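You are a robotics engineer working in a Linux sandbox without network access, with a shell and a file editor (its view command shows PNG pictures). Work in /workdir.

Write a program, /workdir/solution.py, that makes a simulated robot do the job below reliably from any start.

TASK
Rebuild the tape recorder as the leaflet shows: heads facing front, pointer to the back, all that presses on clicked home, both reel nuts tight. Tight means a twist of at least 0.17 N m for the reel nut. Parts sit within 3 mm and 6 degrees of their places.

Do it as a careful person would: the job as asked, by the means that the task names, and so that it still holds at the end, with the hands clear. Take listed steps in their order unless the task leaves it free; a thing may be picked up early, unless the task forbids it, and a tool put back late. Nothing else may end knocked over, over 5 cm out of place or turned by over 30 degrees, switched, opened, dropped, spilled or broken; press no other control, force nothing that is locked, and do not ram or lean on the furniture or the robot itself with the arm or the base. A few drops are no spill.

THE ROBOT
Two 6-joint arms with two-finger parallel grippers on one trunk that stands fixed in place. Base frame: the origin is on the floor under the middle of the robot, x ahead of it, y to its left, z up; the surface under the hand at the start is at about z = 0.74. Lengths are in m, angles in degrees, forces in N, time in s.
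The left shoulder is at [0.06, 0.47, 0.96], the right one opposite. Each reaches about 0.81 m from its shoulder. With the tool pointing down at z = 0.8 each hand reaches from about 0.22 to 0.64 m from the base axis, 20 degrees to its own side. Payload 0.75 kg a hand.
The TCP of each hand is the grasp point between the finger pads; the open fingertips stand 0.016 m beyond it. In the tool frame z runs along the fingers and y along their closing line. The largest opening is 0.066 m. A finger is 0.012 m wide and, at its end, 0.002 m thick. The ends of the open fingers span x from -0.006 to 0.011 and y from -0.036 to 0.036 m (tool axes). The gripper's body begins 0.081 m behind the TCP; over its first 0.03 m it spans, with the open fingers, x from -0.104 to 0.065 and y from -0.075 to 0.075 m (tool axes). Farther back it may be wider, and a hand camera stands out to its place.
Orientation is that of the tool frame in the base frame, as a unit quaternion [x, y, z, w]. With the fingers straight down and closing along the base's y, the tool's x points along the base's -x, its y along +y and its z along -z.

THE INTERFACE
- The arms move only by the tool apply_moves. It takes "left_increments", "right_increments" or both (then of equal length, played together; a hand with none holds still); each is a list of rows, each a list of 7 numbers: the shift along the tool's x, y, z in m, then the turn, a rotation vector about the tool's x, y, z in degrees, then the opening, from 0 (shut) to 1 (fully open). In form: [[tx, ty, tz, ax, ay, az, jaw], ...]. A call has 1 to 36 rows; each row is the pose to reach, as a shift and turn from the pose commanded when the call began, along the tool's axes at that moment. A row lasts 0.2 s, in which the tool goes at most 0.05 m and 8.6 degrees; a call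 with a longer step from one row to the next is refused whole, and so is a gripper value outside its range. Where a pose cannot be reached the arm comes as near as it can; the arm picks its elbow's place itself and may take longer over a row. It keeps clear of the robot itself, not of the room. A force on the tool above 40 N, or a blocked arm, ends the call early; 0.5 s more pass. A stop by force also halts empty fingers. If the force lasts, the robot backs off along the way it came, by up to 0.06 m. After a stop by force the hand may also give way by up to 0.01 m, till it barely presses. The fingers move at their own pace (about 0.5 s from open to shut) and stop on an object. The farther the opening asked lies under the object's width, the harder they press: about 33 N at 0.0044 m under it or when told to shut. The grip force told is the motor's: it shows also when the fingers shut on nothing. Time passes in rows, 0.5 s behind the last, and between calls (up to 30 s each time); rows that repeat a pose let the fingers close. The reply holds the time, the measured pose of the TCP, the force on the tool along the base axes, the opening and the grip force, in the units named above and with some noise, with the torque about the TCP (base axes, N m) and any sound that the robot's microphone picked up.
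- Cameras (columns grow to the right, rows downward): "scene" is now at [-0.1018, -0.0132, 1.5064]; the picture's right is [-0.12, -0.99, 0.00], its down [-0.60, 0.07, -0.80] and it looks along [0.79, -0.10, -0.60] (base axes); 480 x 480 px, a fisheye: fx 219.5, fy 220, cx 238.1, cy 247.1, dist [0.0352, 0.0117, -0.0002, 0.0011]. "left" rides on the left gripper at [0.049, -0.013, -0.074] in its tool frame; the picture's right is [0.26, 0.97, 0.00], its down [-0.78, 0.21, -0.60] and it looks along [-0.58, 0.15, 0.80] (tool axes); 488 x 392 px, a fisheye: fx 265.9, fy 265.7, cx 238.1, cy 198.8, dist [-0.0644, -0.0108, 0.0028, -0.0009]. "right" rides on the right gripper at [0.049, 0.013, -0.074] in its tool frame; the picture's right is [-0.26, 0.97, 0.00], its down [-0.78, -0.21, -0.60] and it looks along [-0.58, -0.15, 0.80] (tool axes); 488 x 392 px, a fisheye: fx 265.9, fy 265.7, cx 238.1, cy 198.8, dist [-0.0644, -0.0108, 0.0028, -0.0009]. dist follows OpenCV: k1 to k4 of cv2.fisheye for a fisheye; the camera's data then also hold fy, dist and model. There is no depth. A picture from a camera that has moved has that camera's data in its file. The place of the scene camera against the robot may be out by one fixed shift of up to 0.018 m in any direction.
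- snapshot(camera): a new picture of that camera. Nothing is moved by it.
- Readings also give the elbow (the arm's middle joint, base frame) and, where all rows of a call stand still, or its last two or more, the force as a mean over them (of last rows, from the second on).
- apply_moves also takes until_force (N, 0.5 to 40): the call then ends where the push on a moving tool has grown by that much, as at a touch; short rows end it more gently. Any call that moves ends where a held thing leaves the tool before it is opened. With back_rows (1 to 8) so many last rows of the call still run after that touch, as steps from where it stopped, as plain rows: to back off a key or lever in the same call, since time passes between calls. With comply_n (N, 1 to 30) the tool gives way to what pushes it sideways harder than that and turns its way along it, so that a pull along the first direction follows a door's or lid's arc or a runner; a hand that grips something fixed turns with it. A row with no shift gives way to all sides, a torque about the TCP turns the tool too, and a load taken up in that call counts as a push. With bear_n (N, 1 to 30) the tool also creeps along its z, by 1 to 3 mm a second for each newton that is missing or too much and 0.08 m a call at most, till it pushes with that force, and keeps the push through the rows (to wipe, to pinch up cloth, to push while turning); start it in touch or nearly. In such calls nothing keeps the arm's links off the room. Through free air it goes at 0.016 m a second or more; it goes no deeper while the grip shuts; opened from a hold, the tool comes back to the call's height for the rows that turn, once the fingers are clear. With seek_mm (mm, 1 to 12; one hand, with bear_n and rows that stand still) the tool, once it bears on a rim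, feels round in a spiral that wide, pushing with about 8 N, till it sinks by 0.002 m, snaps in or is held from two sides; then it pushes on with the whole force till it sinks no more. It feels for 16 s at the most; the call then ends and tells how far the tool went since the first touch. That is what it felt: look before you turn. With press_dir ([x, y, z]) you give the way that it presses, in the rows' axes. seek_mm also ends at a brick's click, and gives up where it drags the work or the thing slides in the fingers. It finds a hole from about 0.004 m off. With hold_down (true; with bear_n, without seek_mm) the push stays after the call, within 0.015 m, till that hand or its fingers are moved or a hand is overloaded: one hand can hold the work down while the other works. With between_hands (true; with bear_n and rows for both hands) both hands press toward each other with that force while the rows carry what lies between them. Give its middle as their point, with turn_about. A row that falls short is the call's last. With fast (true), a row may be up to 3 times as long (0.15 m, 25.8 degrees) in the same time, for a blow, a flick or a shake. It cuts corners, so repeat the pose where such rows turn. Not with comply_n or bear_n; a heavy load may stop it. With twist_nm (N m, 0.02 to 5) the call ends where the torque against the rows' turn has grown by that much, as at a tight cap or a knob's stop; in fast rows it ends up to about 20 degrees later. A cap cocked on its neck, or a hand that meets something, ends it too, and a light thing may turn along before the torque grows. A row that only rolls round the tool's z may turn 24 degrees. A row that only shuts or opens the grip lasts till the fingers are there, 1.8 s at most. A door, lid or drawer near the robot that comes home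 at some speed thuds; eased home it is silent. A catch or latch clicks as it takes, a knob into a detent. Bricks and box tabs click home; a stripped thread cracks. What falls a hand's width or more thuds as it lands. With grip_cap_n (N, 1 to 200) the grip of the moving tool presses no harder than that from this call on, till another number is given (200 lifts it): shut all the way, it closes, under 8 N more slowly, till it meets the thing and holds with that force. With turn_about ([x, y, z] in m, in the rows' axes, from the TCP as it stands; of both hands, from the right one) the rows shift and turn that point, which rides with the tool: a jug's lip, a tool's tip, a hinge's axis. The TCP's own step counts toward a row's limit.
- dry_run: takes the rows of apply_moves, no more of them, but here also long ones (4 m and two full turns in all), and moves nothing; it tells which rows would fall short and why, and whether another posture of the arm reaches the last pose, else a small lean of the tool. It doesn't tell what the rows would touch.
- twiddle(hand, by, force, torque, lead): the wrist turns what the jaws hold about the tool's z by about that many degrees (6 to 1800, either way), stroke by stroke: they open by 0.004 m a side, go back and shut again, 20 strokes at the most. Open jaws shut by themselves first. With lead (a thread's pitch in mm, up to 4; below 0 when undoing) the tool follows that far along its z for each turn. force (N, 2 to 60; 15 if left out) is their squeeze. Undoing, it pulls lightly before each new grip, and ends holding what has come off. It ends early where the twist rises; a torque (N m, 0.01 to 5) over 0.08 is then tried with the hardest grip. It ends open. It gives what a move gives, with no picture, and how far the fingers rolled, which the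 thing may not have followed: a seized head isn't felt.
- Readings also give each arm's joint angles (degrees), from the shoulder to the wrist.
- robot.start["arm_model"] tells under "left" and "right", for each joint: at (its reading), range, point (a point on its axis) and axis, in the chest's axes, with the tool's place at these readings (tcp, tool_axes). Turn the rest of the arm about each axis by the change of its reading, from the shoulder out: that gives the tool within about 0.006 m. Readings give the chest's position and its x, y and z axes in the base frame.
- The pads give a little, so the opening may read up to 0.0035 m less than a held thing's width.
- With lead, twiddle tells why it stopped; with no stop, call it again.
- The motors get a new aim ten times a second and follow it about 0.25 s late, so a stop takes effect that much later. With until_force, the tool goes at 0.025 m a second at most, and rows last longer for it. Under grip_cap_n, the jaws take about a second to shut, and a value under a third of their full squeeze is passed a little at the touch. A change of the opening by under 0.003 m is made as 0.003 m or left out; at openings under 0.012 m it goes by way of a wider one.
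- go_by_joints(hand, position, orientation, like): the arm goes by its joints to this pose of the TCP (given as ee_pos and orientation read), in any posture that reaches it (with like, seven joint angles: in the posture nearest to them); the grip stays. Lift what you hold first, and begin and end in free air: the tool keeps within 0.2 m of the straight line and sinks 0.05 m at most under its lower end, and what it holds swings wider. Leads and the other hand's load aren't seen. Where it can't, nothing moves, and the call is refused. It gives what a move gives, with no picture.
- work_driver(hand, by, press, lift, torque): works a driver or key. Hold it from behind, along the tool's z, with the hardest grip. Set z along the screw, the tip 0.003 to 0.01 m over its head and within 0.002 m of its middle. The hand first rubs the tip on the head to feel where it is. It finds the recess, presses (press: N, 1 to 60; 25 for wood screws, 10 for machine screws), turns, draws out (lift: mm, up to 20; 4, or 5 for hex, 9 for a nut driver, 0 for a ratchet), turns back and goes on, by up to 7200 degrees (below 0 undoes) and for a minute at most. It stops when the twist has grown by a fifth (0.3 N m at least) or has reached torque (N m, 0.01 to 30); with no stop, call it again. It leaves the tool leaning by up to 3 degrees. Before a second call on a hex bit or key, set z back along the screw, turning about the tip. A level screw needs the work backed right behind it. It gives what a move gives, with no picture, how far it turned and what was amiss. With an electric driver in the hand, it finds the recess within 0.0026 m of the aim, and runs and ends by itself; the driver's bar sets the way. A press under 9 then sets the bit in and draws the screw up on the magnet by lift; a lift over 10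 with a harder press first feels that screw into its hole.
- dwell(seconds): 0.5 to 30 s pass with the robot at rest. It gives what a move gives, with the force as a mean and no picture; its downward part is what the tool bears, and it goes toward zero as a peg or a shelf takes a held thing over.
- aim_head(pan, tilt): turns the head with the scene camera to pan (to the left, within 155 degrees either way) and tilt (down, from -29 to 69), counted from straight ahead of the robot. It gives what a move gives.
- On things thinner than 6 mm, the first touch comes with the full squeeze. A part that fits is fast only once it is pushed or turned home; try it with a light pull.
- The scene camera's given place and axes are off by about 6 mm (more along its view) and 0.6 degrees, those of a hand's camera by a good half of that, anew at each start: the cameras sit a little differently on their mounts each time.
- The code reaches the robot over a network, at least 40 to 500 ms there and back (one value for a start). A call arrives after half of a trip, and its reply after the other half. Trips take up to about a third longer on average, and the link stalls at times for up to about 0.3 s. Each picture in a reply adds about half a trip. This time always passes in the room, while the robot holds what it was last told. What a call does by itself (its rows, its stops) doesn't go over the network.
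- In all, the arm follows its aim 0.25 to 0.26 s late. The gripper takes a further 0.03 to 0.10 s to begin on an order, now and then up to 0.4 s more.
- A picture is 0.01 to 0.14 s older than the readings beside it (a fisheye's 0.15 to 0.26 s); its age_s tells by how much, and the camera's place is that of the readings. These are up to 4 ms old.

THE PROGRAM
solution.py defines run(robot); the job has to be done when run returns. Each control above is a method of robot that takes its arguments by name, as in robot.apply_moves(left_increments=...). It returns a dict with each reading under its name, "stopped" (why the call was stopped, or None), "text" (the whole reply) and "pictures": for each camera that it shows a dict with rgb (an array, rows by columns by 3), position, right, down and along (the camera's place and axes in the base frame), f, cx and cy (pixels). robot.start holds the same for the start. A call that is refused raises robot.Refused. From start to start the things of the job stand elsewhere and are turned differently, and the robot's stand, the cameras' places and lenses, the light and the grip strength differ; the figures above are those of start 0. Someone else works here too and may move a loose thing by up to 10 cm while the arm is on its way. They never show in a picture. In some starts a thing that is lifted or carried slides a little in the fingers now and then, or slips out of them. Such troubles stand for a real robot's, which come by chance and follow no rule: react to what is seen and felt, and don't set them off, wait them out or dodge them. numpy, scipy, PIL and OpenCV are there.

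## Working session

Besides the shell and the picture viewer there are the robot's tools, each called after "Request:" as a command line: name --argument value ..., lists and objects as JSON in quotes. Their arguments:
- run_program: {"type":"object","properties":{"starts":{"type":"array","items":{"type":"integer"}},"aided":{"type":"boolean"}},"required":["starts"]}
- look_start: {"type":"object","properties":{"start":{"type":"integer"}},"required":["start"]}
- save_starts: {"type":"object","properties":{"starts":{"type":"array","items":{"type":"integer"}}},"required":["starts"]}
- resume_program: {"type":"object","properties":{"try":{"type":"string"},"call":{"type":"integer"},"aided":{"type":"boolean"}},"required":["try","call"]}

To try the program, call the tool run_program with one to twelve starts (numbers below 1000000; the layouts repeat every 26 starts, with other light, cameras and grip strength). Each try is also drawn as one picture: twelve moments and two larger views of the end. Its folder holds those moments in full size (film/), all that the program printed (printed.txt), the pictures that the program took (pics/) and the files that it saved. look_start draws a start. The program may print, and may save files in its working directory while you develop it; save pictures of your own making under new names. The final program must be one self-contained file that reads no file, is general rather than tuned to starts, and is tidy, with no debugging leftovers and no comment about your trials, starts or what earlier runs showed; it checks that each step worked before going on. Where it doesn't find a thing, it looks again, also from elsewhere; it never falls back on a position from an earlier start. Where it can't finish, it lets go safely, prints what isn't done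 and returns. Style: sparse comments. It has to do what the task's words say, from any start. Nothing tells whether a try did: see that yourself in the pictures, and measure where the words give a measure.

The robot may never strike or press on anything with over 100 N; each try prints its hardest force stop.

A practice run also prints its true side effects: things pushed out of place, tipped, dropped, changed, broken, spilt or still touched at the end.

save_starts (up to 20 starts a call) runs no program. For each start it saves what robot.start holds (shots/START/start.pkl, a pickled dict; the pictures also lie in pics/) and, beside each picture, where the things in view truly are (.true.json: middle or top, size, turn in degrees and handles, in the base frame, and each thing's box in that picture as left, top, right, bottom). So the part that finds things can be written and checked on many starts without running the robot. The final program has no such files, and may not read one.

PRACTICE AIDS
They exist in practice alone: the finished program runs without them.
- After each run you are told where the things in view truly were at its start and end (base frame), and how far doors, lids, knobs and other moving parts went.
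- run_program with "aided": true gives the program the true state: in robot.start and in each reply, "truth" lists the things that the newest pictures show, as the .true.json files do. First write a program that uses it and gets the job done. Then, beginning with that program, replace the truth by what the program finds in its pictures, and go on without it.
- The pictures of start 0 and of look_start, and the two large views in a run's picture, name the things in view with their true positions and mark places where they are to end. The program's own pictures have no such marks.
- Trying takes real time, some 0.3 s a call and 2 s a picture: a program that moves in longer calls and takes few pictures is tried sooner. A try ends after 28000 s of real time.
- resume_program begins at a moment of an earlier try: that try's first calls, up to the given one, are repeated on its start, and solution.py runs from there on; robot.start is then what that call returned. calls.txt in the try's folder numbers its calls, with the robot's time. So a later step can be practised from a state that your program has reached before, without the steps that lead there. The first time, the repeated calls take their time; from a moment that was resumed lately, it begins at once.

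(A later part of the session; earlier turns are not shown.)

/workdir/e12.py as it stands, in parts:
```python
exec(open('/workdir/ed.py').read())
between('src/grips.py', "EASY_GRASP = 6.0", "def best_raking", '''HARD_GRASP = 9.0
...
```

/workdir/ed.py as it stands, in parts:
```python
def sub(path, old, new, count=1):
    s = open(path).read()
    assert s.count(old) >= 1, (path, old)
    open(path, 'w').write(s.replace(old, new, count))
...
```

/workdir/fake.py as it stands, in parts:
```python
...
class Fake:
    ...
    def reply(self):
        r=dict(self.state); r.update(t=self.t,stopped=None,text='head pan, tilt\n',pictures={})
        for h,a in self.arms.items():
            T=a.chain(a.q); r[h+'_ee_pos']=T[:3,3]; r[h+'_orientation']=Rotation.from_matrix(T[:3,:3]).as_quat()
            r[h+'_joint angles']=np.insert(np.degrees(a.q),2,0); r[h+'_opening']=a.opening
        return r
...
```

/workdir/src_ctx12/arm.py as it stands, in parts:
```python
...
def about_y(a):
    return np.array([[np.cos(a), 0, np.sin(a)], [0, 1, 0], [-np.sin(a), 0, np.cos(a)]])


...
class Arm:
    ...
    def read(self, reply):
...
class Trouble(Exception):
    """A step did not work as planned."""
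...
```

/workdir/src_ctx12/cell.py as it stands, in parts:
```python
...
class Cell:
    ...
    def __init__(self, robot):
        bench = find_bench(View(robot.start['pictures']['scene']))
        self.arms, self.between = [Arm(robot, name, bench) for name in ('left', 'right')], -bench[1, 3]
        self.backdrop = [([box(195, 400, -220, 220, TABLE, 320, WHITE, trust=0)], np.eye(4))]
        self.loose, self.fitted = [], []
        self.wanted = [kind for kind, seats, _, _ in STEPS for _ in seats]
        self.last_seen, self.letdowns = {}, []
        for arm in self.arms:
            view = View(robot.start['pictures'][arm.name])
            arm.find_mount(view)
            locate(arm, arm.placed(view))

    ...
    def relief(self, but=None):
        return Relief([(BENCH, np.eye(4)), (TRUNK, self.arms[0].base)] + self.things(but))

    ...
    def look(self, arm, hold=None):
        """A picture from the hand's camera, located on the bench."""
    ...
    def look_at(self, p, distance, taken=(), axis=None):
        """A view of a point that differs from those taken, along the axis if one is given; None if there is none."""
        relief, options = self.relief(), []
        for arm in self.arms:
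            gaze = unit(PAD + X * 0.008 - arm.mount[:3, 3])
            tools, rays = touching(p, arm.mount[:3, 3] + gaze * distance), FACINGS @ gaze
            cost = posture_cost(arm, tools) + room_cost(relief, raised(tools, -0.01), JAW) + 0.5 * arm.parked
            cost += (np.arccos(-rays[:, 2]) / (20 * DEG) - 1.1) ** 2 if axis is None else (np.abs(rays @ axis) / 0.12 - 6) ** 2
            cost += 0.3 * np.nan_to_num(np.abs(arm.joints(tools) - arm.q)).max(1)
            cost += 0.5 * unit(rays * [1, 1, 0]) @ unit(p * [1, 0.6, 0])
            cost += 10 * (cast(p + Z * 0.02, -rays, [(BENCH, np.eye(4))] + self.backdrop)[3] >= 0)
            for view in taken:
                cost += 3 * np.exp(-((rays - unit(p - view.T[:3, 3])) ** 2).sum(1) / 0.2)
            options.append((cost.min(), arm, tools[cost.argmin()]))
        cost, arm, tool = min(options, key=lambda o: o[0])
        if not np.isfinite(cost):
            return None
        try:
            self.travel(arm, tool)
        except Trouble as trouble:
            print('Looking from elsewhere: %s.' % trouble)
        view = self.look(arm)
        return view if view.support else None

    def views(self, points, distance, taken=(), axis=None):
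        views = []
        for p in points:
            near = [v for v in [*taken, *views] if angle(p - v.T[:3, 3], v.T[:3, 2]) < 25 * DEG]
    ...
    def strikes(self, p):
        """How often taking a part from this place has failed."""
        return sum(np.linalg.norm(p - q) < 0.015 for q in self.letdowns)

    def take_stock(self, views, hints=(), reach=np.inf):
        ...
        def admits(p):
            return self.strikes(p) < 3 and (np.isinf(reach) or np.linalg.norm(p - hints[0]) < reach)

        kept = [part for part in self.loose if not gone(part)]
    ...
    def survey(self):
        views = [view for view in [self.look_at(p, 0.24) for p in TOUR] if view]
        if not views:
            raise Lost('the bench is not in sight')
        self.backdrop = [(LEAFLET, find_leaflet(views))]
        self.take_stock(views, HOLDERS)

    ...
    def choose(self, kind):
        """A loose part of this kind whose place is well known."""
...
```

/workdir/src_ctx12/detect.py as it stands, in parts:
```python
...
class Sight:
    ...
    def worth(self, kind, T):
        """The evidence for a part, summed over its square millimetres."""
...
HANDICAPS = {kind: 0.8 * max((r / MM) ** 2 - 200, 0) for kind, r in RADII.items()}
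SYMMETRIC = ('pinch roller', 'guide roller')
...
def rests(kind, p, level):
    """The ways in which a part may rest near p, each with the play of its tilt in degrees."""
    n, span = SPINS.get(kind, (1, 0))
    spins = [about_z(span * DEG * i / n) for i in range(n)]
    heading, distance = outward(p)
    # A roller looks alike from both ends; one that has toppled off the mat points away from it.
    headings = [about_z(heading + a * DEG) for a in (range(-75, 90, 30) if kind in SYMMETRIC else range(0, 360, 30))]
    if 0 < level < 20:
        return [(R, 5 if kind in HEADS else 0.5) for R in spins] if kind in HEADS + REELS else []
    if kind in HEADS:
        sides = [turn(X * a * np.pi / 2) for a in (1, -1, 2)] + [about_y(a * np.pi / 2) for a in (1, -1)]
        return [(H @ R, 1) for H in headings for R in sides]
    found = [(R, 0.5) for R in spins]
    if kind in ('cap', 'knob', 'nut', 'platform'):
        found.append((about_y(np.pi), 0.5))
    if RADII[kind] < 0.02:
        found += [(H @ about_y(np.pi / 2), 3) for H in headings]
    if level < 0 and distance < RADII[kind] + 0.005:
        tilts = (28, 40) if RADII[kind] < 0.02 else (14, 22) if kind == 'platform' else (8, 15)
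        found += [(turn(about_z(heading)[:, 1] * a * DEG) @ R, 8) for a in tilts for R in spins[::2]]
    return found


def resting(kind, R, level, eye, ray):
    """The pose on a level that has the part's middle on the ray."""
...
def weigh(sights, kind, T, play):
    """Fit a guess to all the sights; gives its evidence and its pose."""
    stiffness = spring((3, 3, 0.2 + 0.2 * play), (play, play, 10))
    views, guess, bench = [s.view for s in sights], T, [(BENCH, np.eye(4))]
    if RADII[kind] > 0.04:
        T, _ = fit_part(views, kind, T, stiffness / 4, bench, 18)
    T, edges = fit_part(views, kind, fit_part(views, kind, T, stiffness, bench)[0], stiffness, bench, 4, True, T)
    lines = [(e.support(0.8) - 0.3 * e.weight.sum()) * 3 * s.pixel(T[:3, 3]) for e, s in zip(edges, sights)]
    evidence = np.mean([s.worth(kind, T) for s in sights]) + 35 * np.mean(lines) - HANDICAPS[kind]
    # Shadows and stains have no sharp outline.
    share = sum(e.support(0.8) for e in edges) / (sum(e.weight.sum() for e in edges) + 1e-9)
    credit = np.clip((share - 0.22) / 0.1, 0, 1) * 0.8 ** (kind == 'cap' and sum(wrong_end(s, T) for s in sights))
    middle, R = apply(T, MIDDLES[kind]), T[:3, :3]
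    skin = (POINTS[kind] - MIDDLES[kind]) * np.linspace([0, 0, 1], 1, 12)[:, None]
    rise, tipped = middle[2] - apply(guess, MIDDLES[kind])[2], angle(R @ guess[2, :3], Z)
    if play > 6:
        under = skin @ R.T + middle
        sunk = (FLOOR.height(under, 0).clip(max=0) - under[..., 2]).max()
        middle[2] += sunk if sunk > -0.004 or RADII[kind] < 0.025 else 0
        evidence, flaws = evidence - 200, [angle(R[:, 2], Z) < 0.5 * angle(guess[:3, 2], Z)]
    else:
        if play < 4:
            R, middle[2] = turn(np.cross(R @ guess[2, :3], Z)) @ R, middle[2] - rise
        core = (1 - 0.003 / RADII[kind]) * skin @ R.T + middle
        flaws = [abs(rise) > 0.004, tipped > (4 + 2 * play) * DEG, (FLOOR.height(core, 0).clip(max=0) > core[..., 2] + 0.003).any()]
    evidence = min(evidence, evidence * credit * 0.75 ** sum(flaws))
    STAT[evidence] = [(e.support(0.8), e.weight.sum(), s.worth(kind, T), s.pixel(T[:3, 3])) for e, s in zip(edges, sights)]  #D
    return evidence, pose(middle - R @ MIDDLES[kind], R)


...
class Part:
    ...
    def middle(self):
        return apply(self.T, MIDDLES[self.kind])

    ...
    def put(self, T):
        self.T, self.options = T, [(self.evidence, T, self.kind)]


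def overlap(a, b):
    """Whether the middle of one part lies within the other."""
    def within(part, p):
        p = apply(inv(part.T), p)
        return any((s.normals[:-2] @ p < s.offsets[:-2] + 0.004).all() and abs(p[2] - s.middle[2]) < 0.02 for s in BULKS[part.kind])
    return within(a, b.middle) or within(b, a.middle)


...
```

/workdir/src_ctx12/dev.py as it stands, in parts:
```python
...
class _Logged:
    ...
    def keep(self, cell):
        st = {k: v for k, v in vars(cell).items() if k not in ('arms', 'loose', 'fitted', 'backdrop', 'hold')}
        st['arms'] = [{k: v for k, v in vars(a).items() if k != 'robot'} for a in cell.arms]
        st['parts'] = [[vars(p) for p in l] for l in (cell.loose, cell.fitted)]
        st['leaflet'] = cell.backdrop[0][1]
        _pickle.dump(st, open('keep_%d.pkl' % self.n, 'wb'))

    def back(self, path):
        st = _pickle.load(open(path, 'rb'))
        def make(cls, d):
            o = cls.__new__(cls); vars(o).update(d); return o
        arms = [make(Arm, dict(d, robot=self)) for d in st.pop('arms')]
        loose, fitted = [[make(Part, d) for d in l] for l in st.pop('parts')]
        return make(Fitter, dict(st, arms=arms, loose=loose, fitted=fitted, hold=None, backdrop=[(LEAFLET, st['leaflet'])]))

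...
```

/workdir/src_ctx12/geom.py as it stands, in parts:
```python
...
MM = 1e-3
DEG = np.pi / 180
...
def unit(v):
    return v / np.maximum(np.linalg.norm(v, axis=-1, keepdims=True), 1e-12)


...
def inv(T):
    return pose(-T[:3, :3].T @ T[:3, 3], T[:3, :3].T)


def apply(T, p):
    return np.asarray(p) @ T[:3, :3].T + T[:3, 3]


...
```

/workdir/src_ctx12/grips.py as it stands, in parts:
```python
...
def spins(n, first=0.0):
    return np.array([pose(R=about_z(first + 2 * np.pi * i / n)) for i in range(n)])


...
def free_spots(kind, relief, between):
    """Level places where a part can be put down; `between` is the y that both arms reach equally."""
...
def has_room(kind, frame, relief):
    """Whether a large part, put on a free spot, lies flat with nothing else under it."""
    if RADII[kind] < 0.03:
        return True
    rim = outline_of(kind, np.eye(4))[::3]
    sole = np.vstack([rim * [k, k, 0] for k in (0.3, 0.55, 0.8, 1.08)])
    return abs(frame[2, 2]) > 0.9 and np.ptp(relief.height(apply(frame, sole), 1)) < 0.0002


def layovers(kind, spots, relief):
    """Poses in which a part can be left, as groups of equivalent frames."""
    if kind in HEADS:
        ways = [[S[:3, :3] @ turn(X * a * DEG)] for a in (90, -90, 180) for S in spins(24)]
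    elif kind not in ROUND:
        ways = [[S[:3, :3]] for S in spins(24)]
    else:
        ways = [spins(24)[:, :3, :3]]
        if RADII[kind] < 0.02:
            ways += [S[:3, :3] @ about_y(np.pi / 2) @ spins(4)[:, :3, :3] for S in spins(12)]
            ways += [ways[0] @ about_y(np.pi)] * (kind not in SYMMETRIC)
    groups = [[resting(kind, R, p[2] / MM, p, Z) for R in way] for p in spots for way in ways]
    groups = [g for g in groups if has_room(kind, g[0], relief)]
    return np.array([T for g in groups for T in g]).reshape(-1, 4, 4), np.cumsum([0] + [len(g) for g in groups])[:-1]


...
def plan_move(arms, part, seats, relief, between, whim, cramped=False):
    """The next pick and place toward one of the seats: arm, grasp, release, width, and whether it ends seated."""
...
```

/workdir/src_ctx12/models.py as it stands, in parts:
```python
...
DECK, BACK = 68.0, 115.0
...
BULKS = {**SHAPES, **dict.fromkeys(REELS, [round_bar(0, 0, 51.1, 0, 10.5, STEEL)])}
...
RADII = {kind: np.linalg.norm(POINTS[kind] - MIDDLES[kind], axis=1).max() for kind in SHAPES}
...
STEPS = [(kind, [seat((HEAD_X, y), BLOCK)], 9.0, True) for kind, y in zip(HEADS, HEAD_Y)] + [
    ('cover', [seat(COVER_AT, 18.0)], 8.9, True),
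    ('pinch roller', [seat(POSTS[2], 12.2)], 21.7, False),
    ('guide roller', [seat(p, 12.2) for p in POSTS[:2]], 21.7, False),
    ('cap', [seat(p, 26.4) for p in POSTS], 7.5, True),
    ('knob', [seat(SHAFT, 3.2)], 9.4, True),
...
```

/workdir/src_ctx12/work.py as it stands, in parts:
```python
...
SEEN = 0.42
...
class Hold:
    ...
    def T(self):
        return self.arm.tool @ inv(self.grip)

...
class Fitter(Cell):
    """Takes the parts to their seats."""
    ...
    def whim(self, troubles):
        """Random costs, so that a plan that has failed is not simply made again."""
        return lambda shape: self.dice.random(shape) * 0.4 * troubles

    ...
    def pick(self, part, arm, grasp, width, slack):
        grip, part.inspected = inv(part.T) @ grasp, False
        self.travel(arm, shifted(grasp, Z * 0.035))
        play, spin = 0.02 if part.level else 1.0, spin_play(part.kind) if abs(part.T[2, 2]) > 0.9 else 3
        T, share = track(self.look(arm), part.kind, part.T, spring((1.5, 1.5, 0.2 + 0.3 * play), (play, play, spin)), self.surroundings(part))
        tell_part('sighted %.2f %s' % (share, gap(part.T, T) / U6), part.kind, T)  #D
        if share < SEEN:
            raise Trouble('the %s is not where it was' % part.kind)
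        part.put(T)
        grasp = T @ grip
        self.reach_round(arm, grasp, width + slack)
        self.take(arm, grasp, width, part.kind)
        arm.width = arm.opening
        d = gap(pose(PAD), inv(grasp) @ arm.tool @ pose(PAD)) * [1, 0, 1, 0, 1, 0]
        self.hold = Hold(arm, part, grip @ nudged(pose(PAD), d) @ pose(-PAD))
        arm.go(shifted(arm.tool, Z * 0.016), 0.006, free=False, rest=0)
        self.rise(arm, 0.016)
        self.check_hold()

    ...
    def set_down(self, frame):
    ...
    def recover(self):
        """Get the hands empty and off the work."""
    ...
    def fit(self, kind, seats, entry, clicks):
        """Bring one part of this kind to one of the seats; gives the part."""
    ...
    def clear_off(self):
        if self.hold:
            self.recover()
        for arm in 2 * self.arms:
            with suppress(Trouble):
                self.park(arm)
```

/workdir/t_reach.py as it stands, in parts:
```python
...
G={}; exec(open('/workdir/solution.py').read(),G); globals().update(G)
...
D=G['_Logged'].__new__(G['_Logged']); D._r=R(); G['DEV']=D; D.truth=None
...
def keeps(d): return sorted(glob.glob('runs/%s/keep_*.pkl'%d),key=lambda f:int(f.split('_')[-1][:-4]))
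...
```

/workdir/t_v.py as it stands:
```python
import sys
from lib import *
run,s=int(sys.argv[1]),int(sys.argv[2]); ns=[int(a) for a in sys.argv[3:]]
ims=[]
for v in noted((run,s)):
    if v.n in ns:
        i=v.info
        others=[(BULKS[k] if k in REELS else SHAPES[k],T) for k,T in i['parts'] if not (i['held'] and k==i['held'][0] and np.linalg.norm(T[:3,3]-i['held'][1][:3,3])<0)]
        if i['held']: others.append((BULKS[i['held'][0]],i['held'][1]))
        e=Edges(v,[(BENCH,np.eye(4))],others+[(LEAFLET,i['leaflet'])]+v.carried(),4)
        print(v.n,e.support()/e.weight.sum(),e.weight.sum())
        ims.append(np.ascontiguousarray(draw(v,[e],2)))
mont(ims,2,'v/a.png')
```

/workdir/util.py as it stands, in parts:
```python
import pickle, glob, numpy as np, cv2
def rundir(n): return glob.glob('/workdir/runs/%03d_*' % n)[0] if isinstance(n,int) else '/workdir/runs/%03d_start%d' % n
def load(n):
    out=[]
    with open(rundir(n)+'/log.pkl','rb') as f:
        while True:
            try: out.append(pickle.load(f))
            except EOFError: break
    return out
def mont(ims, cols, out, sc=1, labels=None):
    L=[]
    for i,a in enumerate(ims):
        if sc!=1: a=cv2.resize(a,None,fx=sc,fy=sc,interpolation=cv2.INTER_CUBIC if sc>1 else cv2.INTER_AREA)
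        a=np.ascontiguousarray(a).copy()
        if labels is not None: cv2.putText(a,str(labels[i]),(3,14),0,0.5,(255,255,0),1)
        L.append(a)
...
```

```bash
cd /workdir && awk '/===== guide/{n++} n>=1 && !/===== cap/{print} /===== cap/{exit}' runs/018_start251/out.txt | grep -v "travel miss\|look [lr]\|refit" | cut -c1-170 | head -70
```

```text
===== guide roller
      found 3341 lead 2911 guide roller at [-101.1 -212.2    6.9] yaw -3 tilt 0 TRUE off [ 0.6  0.2 -0.2] yaw 101 tilt 0
   plan guide roller cost 0.1 right SEAT w 20 [-101 -212    7] hd 45 lean +4 -> [ -30 -116   87] hd 45 lean +4 
      sighted 0.70 [ 0.3 -0.4 -0.  -0.   0.  -0. ] guide roller at [-100.8 -212.6    6.9] yaw -3 tilt 0 TRUE off [ 0.3  0.6 -0.2] yaw 101 tilt 0
210 t456 r at the grasp [ 0.9 -0.3 -0.2] F [1. 1. 4.] open 29.9 
      over guide roller at [ -27.6 -116.1  122.4] yaw -3 tilt 0 TRUE off [ 0.1  0.1 -0.7] yaw 101 tilt 1
219 t471 r peck guide roller aim [0. 0.] level 0.0 landed [ 0.3  0.6 -0.7] F [ 4.  4. 12.] open 18.5 
220 t473 r peck guide roller aim [-0.3 -0.4] level -0.1 landed [-0.5  0.1 -5.4] F [0. 1. 3.] open 18.5 
221 t475 r down [-0.4  0.1 -0.1] F [3. 1. 7.] open 18.5 
      on post [73.3 70.  62.8 24.7] [-0.4 -0.1  0.7 -0.1 -0.  -0. ] guide roller at [ -30.4 -116.1   87.8] yaw -3 tilt 0 TRUE off [ 0.9  0.1 -1.1] yaw 102 tilt 0
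227 t482 r MOUNTED guide roller clicked False F [-0. -1. -4.] open 65.5 
===== guide roller
      found 770 lead 188 guide roller at [-209.  -279.5   -1.8] yaw 0 tilt 90 TRUE off [0.5 0.5 0.5] yaw -180 tilt 90
      found 770 lead 188 guide roller at [-209.  -279.5   -1.8] yaw 0 tilt 90 TRUE off [0.5 0.5 0.5] yaw -180 tilt 90
      found 770 lead 188 guide roller at [-209.  -279.5   -1.8] yaw 0 tilt 90 TRUE off [0.5 0.5 0.5] yaw -180 tilt 90
   plan guide roller cost 5.5 right rest w 20 [-209 -279   -2] hd 0 lean -4 -> [-160 -130   10] hd 0 lean -4 
      sighted 0.41 [ 1.5  0.3  0.   0.   0.  -0.8] guide roller at [-207.5 -279.1   -1.8] yaw 177 tilt 90 TRUE off [-1.   0.1  0.5] yaw -180 tilt 90
Trying again: the guide roller is not where it was.
      found 801 lead 586 guide roller at [-209.4 -279.2   -1.8] yaw -19 tilt 90 TRUE off [0.9 0.2 0.5] yaw -180 tilt 90
   plan guide roller cost 6.6 right rest w 20 [-210 -279   -2] hd -1 lean -4 -> [-160 -130   10] hd 0 lean -4 
      sighted 0.36 [1.8 0.1 0.  0.  0.  1.2] guide roller at [-207.7 -279.3   -1.8] yaw 180 tilt 90 TRUE off [-0.8  0.3  0.5] yaw -180 tilt 90
Trying again: the guide roller is not where it was.
      found 638 lead 172 guide roller at [-209.4 -278.9   -1.8] yaw 0 tilt 90 TRUE off [ 0.9 -0.1  0.5] yaw -180 tilt 90
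      found 602 lead 185 guide roller at [ -26.5 -105.2   74.9] yaw 0 tilt 0 TRUE off [ -3.  -10.8  11.8] yaw 102 tilt 0
      found 584 lead 584 guide roller at [-34.9   0.2  77.8] yaw -167 tilt 90 TRUE off [   5.4 -116.2    8.9] yaw 102 tilt 0
      found 685 lead 685 guide roller at [-32.4 -23.   77.8] yaw -169 tilt 90 TRUE off [  2.9 -93.    8.9] yaw 102 tilt 0
      found 480 lead 480 guide roller at [-32.7   1.3  77.8] yaw 178 tilt 90 TRUE off [   3.2 -117.3    8.9] yaw 102 tilt 0
      found 991 lead 272 cap at [-34.2  -9.9  75.4] yaw 174 tilt 90 TRUE off [-130.3    9.9  -70.7] yaw 151 tilt 0
      found 548 lead 214 guide roller at [-24.6 -98.2  77.8] yaw 177 tilt 90 TRUE off [ -4.9 -17.8   8.9] yaw 102 tilt 0
      found 1026 lead 74 guide roller at [-210.3 -278.1   -1.8] yaw -25 tilt 90 TRUE off [ 1.8 -0.9  0.5] yaw -180 tilt 90
      found 757 lead 470 guide roller at [-208.7 -279.6   -1.8] yaw 14 tilt 90 TRUE off [0.2 0.6 0.5] yaw -180 tilt 90
   plan guide roller cost 7.1 right rest w 20 [-209 -280   -2] hd -1 lean +0 -> [-150  -60   10] hd 0 lean +0 
      sighted 0.43 [ 0.3 -0.6  0.   0.   0.   0.7] guide roller at [-208.3 -280.3   -1.8] yaw 170 tilt 90 TRUE off [-0.2  1.3  0.5] yaw -180 tilt 90
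433 t1116 r at the grasp [-0.2  0.  -0.3] F [-0.  0.  3.] open 30.4 
441 t1130 r set down [0.8 0.6 0.6] F [-3. -7.  2.] open 18.5 
      found 1042 lead 332 guide roller at [-149.5  -60.6    9.8] yaw 158 tilt 90 TRUE off [ 1.   0.6 -0.1] yaw -180 tilt 90
   plan guide roller cost 4.2 left SEAT w 20 [-150  -61   10] hd 0 lean +39 -> [-30 116  87] hd 45 lean -50 
      sighted 0.62 [-0.5  0.4 -0.  -0.  -0.   0. ] guide roller at [-150.1  -60.2    9.8] yaw 0 tilt 90 TRUE off [ 1.6  0.2 -0.1] yaw -180 tilt 90
454 t1161 l at the grasp [-0.   0.6  0.8] F [-2.  5.  4.] open 29.9 
      over guide roller at [-28.9 118.2 119.9] yaw -135 tilt 1 TRUE off [ 0.4 -0.2 -0.2] yaw -75 tilt 1
462 t1177 l peck guide roller aim [0. 0.] level 0.0 landed [ 0.6  0.1 -3.4] F [-1. -0.  3.] open 18.5 
463 t1178 l   deeper [  0.9   0.8 -13. ] F [-5.  1.  2.] open 18.5 
464 t1180 l down [0.6 0.3 1.1] F [-10.   3.   3.] open 18.5 
      on post [ 61.9  55.5  46.  -59.5] [-0.2 -0.2 -0.3 -0.2  0.   0. ] guide roller at [-30.2 115.8  86.8] yaw -135 tilt 0 TRUE off [ 0.7  0.2 -0.1] yaw -75 tilt 0
470 t1187 l MOUNTED guide roller clicked False F [ 7. -2. -4.] open 65.5 
```

```bash
cd /workdir && grep -n -B5 "sighted 0.41 \|sighted 0.36 \|found 770 lead\|found 685 lead" runs/018_start251/out.txt | grep "look [lr]" | cut -c1-60; cat lib.py | head -80
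```

```text
216-229 look r sup 0.65 corr [ 0.5 -0.4 -0.2 -0.1 -0.   0.1]
218-231 look r sup 0.91 corr [ 0.6 -0.1 -0.  -0.  -0.1  0. ]
221-233 look r sup 0.00 corr [0. 0. 0. 0. 0. 0.]
223-235 look r sup 0.00 corr [0. 0. 0. 0. 0. 0.]
226-237 look r sup 0.00 corr [0. 0. 0. 0. 0. 0.]
228-239 look r sup 0.00 corr [0. 0. 0. 0. 0. 0.]
232-241 look r sup 0.59 corr [ 1.8  1.7  2.6  0.2  0.5 -0.1]
238-245 look r sup 0.90 corr [ 0.9 -0.6  0.8  0.  -0.   0.1]
242-247 look r sup 0.57 corr [ 1.9  1.6  2.4  0.2  0.6 -0.2]
391-393 look r sup 0.82 corr [ 1.5 -1.6  0.5  0.  -0.  -0.1]
394-396 look l sup 0.84 corr [ 1.3  0.9  0.6 -0.2  0.1  0.1]
import re
for _f in ['geom','solids','models','arm','locate','plan','detect','grips','devtools']: exec(open(f'/workdir/src/{_f}.py').read())
from util import *
np.set_printoptions(precision=2,suppress=True,linewidth=200)
def draw(view, edge_sets, sc=2, roi=None):
    im=cv2.resize(np.clip(view.image,0,255).astype(np.uint8),None,fx=sc,fy=sc,interpolation=cv2.INTER_CUBIC)
    for e in edge_sets:
        ok=(e.strength*np.exp(-.5*e.offset**2)).max(1,initial=0)
        for p,o in zip(e.uv,ok):
            q=(p+.5)*sc-.5
            cv2.circle(im,(int(q[0]*16),int(q[1]*16)),12,(0,255,0) if o>.4 else (255,0,255),-1,cv2.LINE_AA,4)
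    if roi is not None:
        x,y,r=roi; im=cv2.getRectSubPix(im,(int(2*r*sc),int(2*r*sc)),(float(x*sc),float(y*sc)))
    return im[::-1,::-1]
def render(view, placed):
    h,w=view.image.shape[:2]
    uv=np.stack(np.meshgrid(np.arange(w),np.arange(h)),-1).reshape(-1,2)
    _,sh,p,_=cast(view.T[:3,3],view.rays(uv),placed)
    return (PAINTS[p,:3]*np.exp(-.7*sh[:,None])).reshape(h,w,3).clip(0,255).astype(np.uint8)
def views(run):
    out={};last=None
    for n,name,kw,res in load(run):
        if isinstance(res,dict) and 't' in res: last=res
        if isinstance(res,dict):
            for c,p in res.get('pictures',{}).items():
                v=View(p);v.name=c;v.read=last;v.T0=v.T.copy();v.truth=res.get('truth');v.n=n
                if c!='scene': v.tool=pose(last[c+'_ee_pos'],Rotation.from_quat(last[c+'_orientation']).as_matrix());v.open=last[c+'_opening']
                out[n if n else c]=v
    return out
def noted(run):
    """views with the notes the program made"""
    out=[];v=None;last=None
    for n,name,kw,res in load(run):
        if isinstance(res,dict) and 't' in res: last=res
        if name=='snapshot':
            c=kw['camera'];v=View(res['pictures'][c]);v.name=c;v.n=n;v.truth=res.get('truth');v.read=last;v.T0=v.T.copy()
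        if name=='view':
            v.label=kw['label'];v.info=res;v.T=res['T'].copy()
            if 'mount' in res: v.riders=[(s,inv(res['mount'])@T) for s,T in fingers(res['opening'])]
            out.append(v)
    return out
def u8(v): return np.clip(v.image,0,255).astype(np.uint8)
def crop(v,p,r,size=240,im=None,gamma=1):
    uv=v.project(np.asarray(p,float)); rp=r/np.linalg.norm(p-v.T[:3,3])*v.f[0]
    s=size/(2*rp); M=np.array([[-s,0,size/2+s*uv[0]],[0,-s,size/2+s*uv[1]]])
    out=cv2.warpAffine(u8(v) if im is None else im,M,(size,size),flags=cv2.INTER_CUBIC)
    return (255*(out/255.)**gamma).astype(np.uint8),M
LAY=pickle.load(open('/workdir/layouts.pkl','rb'))
def origin(s):
    o=LAY[s%26][0]; return np.array([0.4765 if o[0] < .5 else 0.5265, round(o[1] / .025) * .025, 0.7513])
S9=[0,1,2,3,6,8,11,12,13,14,17,19]
```

```bash
cd /workdir && python t_v.py 18 251 229 231 233 241 245 393
```

```text
229 0.645854483940401 553.5316117906962
231 0.9062245161465838 157.60916981708942
233 0.4695343230129925 325.0955065977087
241 0.5855115035877599 295.54585511697263
245 0.9016571290343067 172.23568557144768
393 0.839918669474825 569.5627298611942
```

View /workdir/v/a.png

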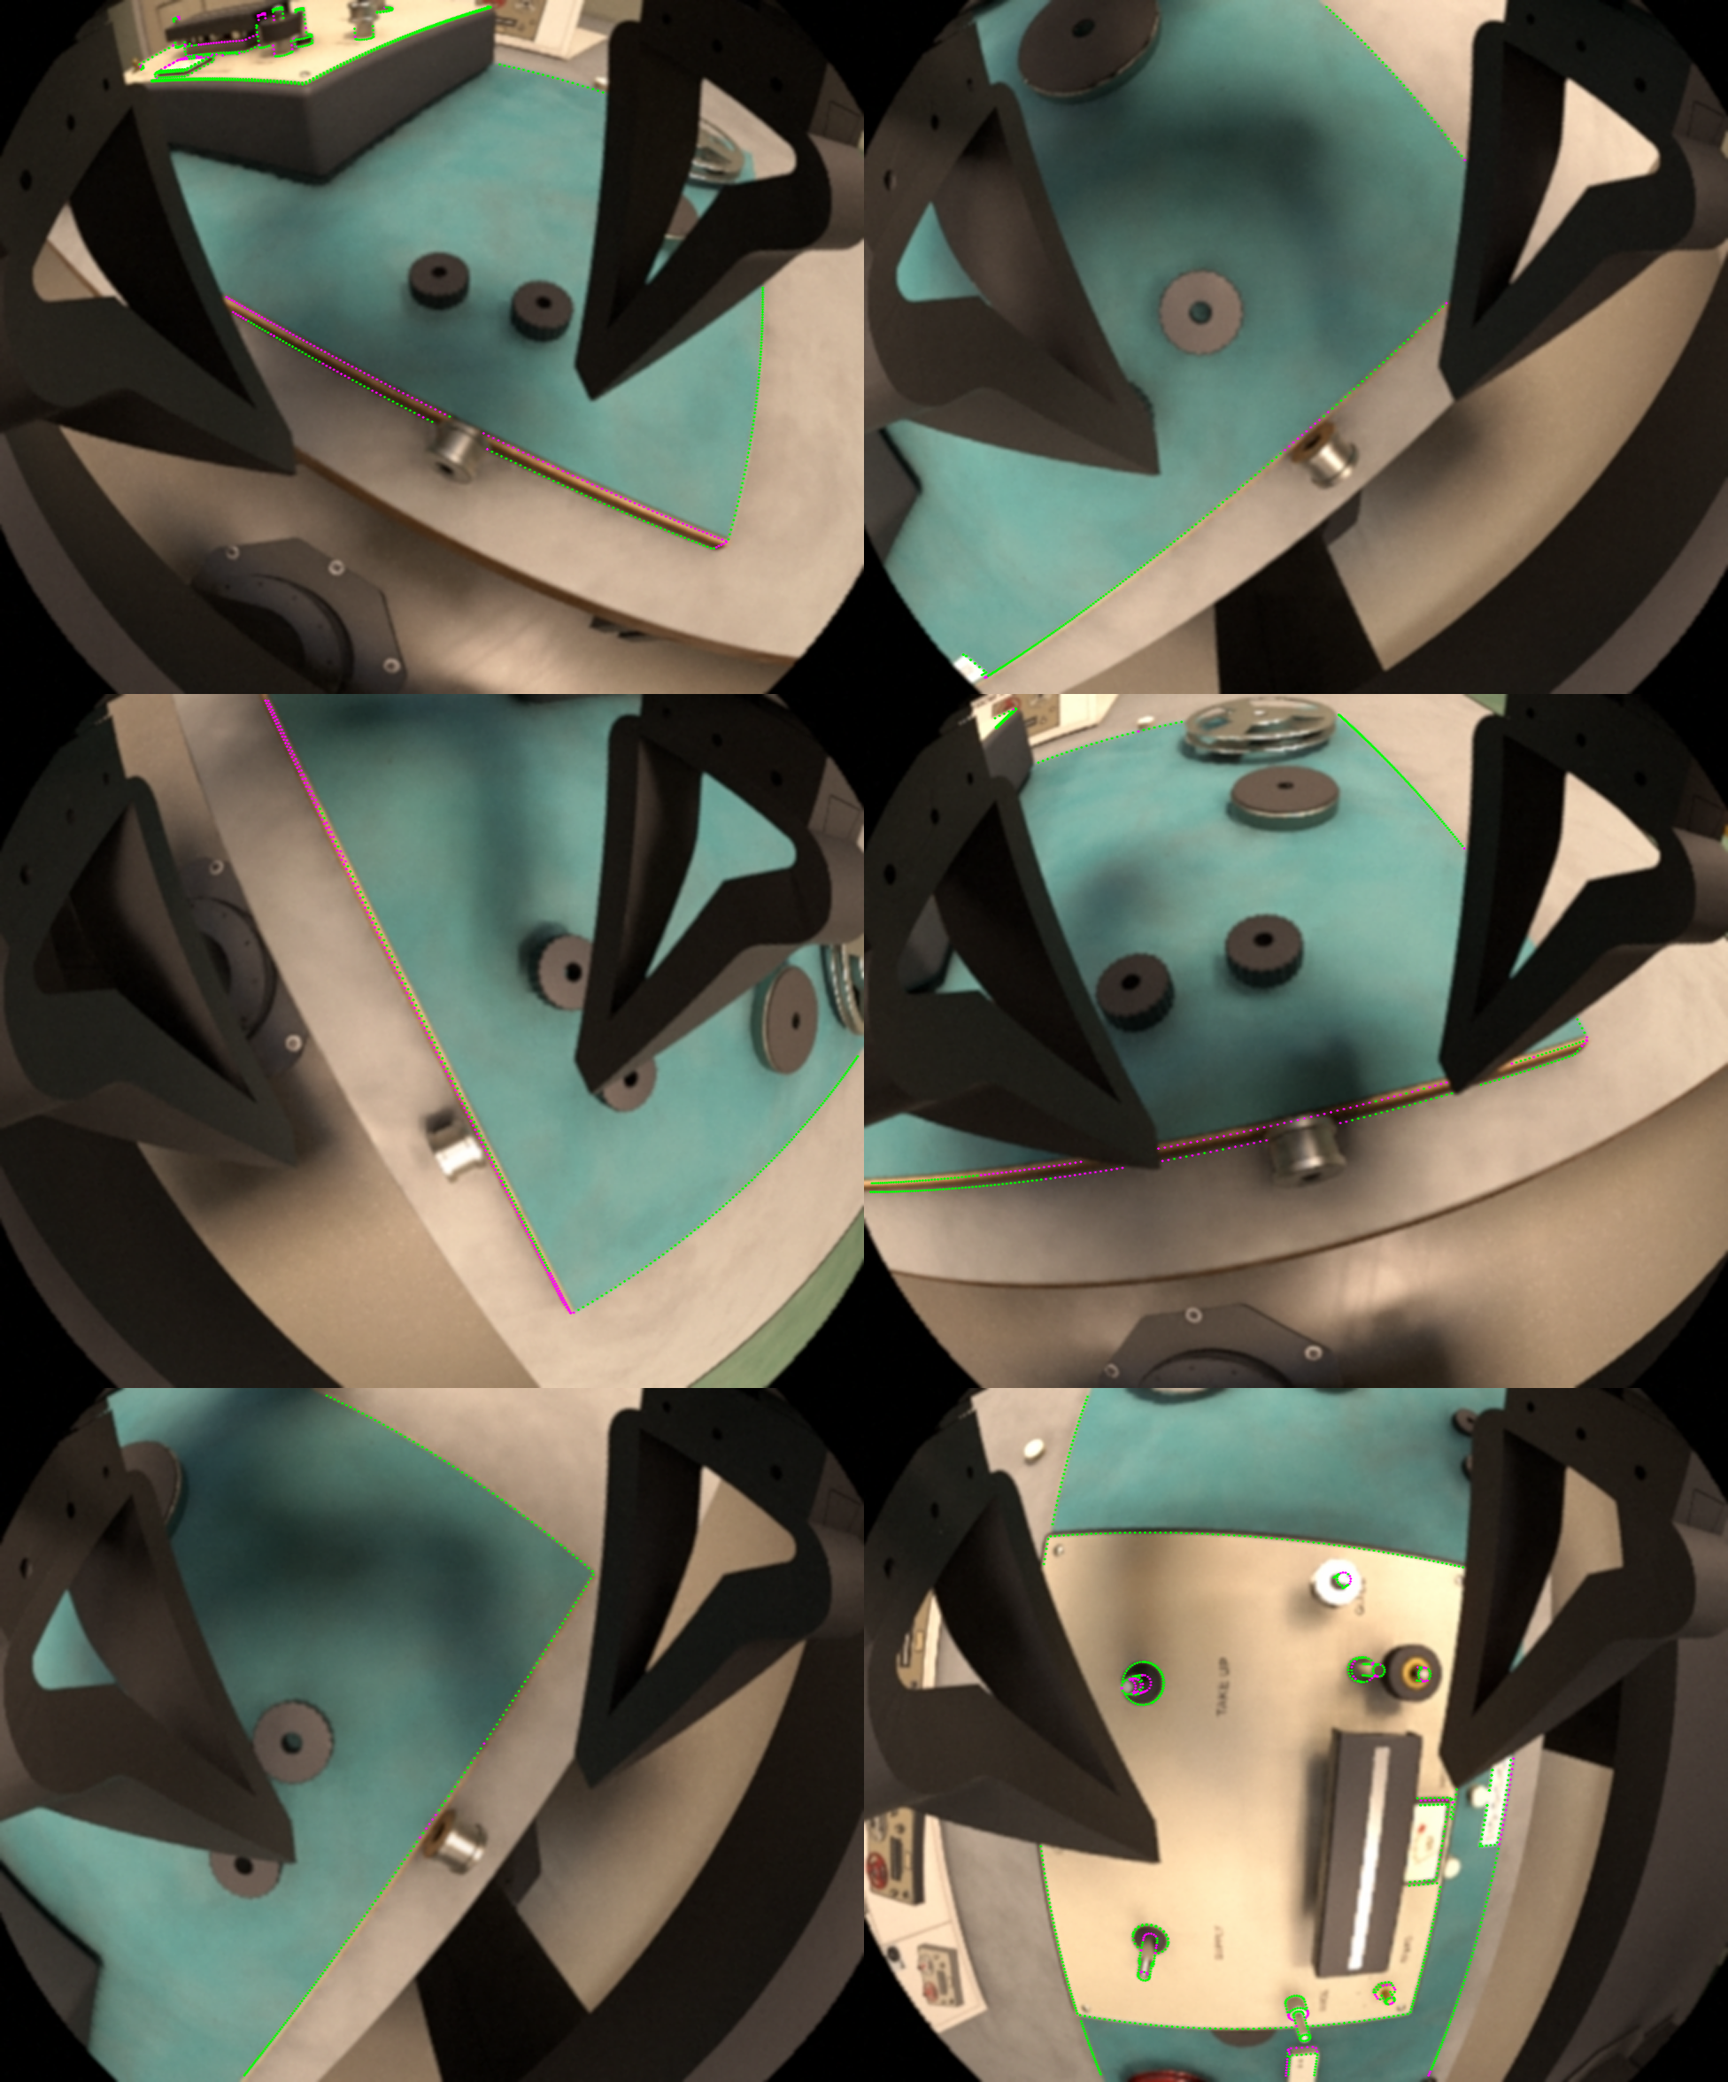

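```bash
cd /workdir && python t_v.py 18 239 717 720 && python -c "
from PIL import Image
im=Image.open('v/a.png'); im.resize((im.width*2//3,im.height*2//3)).save('v/a.png')"
```

```text
717 0.913382771727525 401.78224876002423
720 0.9688500887364998 439.8137521172763
```

View /workdir/v/a.png

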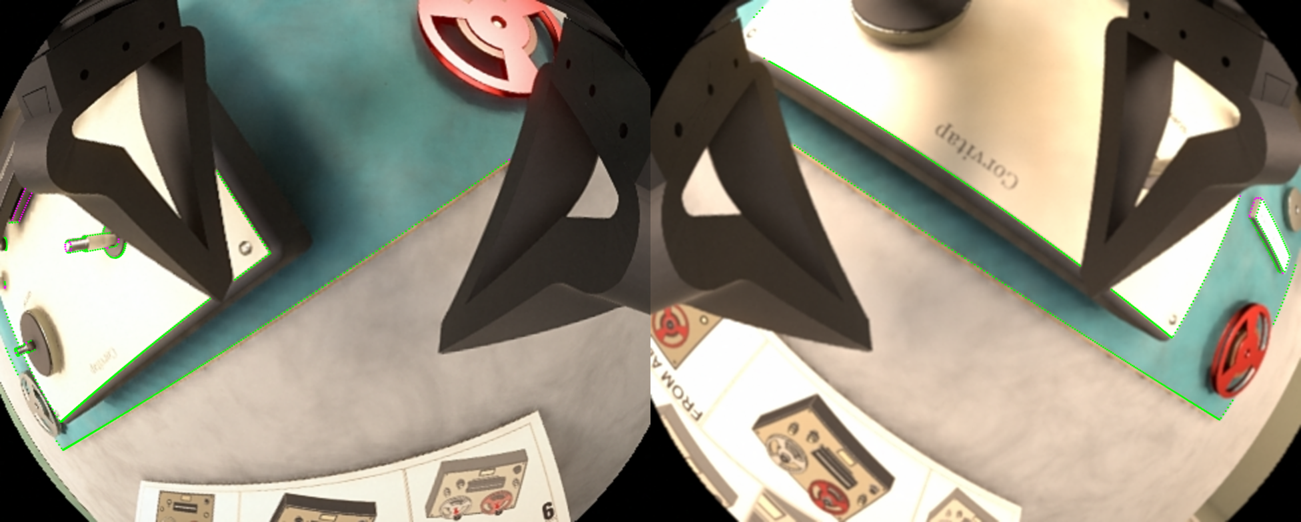

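```bash
cd /workdir && cat > e13.py <<'EOF'
exec(open('/workdir/ed.py').read())
g='/workdir/src/grips.py'; d='/workdir/src/detect.py'; c='/workdir/src/cell.py'; w='/workdir/src/work.py'
sub(g,"""        if RADII[kind] < 0.02:
            ways += [S[:3, :3] @ about_y(np.pi / 2) @ spins(4)[:, :3, :3] for S in spins(12)]
            ways += [ways[0] @ about_y(np.pi)] * (kind not in SYMMETRIC)
""","""        ways += [S[:3, :3] @ about_y(np.pi / 2) @ spins(4)[:, :3, :3] for S in spins(12)]
        ways += [ways[0] @ about_y(np.pi)] * (kind not in SYMMETRIC)
""")
sub(d,"""    if RADII[kind] < 0.02:
        found += [(H @ about_y(np.pi / 2), 3) for H in headings]
""","""    if RADII[kind] < 0.03:
        found += [(H @ about_y(np.pi / 2), 3) for H in headings]
""")
sub(d,"""    evidence = np.mean([s.worth(kind, T) for s in sights]) + 35 * np.mean(lines) - HANDICAPS[kind]
""","""    evidence = np.mean([s.worth(kind, T) for s in sights]) + 35 * np.mean(lines) - HANDICAPS[kind] - 300 * (T[2, 3] > DECK * MM - 0.005)
""")
sub(d,'''def overlap(a, b):
    """Whether the middle of one part lies within the other."""
    def within(part, p):
        p = apply(inv(part.T), p)
        return any((s.normals[:-2] @ p < s.offsets[:-2] + 0.004).all() and abs(p[2] - s.middle[2]) < 0.02 for s in BULKS[part.kind])
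    return within(a, b.middle) or within(b, a.middle)
''','''def within(part, p, height=0.02):
    p = apply(inv(part.T), p)
    return any((s.normals[:-2] @ p < s.offsets[:-2] + 0.004).all() and abs(p[2] - s.middle[2]) < height for s in BULKS[part.kind])


def overlap(a, b):
    """Whether the middle of one part lies within the other."""
    return within(a, b.middle) or within(b, a.middle)
''')
sub(c,"""            return self.strikes(p) < 3 and (np.isinf(reach) or np.linalg.norm(p - hints[0]) < reach)
""","""            near = np.isinf(reach) or np.linalg.norm(p - hints[0]) < reach
            return near and self.strikes(p) < 3 and not any(within(part, p, 0.014) for part in self.fitted)
""")
sub(c,"""        self.last_seen, self.letdowns = {}, []
""","""        self.last_seen, self.letdowns, self.blind_spots = {}, [], []
""")
sub(c,"""                cost += 3 * np.exp(-((rays - unit(p - view.T[:3, 3])) ** 2).sum(1) / 0.2)
""","""                cost += 3 * np.exp(-((rays - unit(p - view.T[:3, 3])) ** 2).sum(1) / 0.2)
            for eye in self.blind_spots[-6:]:
                cost += 2 * np.exp(-((p - rays * distance - eye) ** 2).sum(1) / 0.04 ** 2)
""")
sub(c,"""        view = self.look(arm)
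        return view if view.support else None
""","""        view = self.look(arm)
        if view.support:
            return view
        self.blind_spots.append(view.T[:3, 3])
        return None
""")
sub(w,"""        if share < SEEN:
            raise Trouble('the %s is not where it was' % part.kind)
""","""        # A shiny part shows few edges; one that has been found here again is taken to be there.
        if share < (SEEN - 0.12 if self.strikes(part.middle) else SEEN):
            raise Trouble('the %s is not where it was' % part.kind)
""")
EOF
python e13.py
cat > exp/flip.py <<'EOF'


T_LIMIT = 900


def run(robot):
    global CELL
    CELL = cell = Fitter(robot)
    cell.survey()
    cell.loose.remove(max((p for p in cell.loose if p.kind == 'platform'), key=lambda p: p.middle[0]))
    cell.wanted.remove('platform')
    for move in range(8):
        try:
            part = cell.choose('platform')
            if part.T[2, 2] < -0.9: break
            spots = free_spots('platform', cell.relief(part), cell.between)
            seats = [resting('platform', about_y(np.pi), 0, p, Z) for p in spots]
            arm, grasp, release, width, final, slack = plan_move(cell.arms, part, seats, cell.relief(), cell.between, cell.whim(0))
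            frame = release @ inv(grasp) @ part.T
            cell.pick(part, arm, grasp, width, slack)
            cell.set_down(frame)
        except Trouble as e:
            print('Trying again', e); cell.recover()
    print('===== FLIPPED'); DEV.keep(cell)
    cell.fit(*[s for s in STEPS if s[0] == 'platform'][0])
    cell.clear_off()
    print('END', 't', cell.arms[0].reply['t'])
EOF
./build.sh exp/flip.py; cat > t_r2.py <<'EOF'
from t_reach import *
import time
cell=D.back(keeps('018_start239')[-1]); G['CELL']=cell
print([(p.kind,p.middle/MM,p.tilt/DEG) for p in cell.loose])
part=[p for p in cell.loose if p.kind=='platform'][0]
seats=[s for s in STEPS if s[0]=='platform'][0][1][:1]
for i in range(5):
    t=time.time()
    arm,grasp,release,width,final,slack=plan_move(cell.arms,part,seats,cell.relief(),cell.between,cell.whim(0))
    part.put(release@inv(grasp)@part.T); print(part.tilt/DEG,time.time()-t)
    if final: break
EOF
timeout 300 python -u t_r2.py 2>&1 | cut -c1-250
```

```text
[('red reel', array([ 65.3, 318.1,  14.9]), np.float64(9.635545788887601e-05)), ('silver reel', array([  65.1, -317.9,   14.9]), np.float64(5.1736146939369974e-05)), ('nut', array([-155.8, -208.5,    7. ]), np.float64(0.0)), ('nut', array([-143.5, -2
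   plan platform cost 8.8 left rest w 52 [143 202   6] hd -13 lean +36 -> [-160    0   26] hd 150 lean -30 
89.99999999999999 0.803318977355957
   plan platform cost 3.3 right SEAT w 52 [-160    0   26] hd 150 lean -50 -> [52 68 76] hd 59 lean +40 
0.0 0.02996373176574707
```

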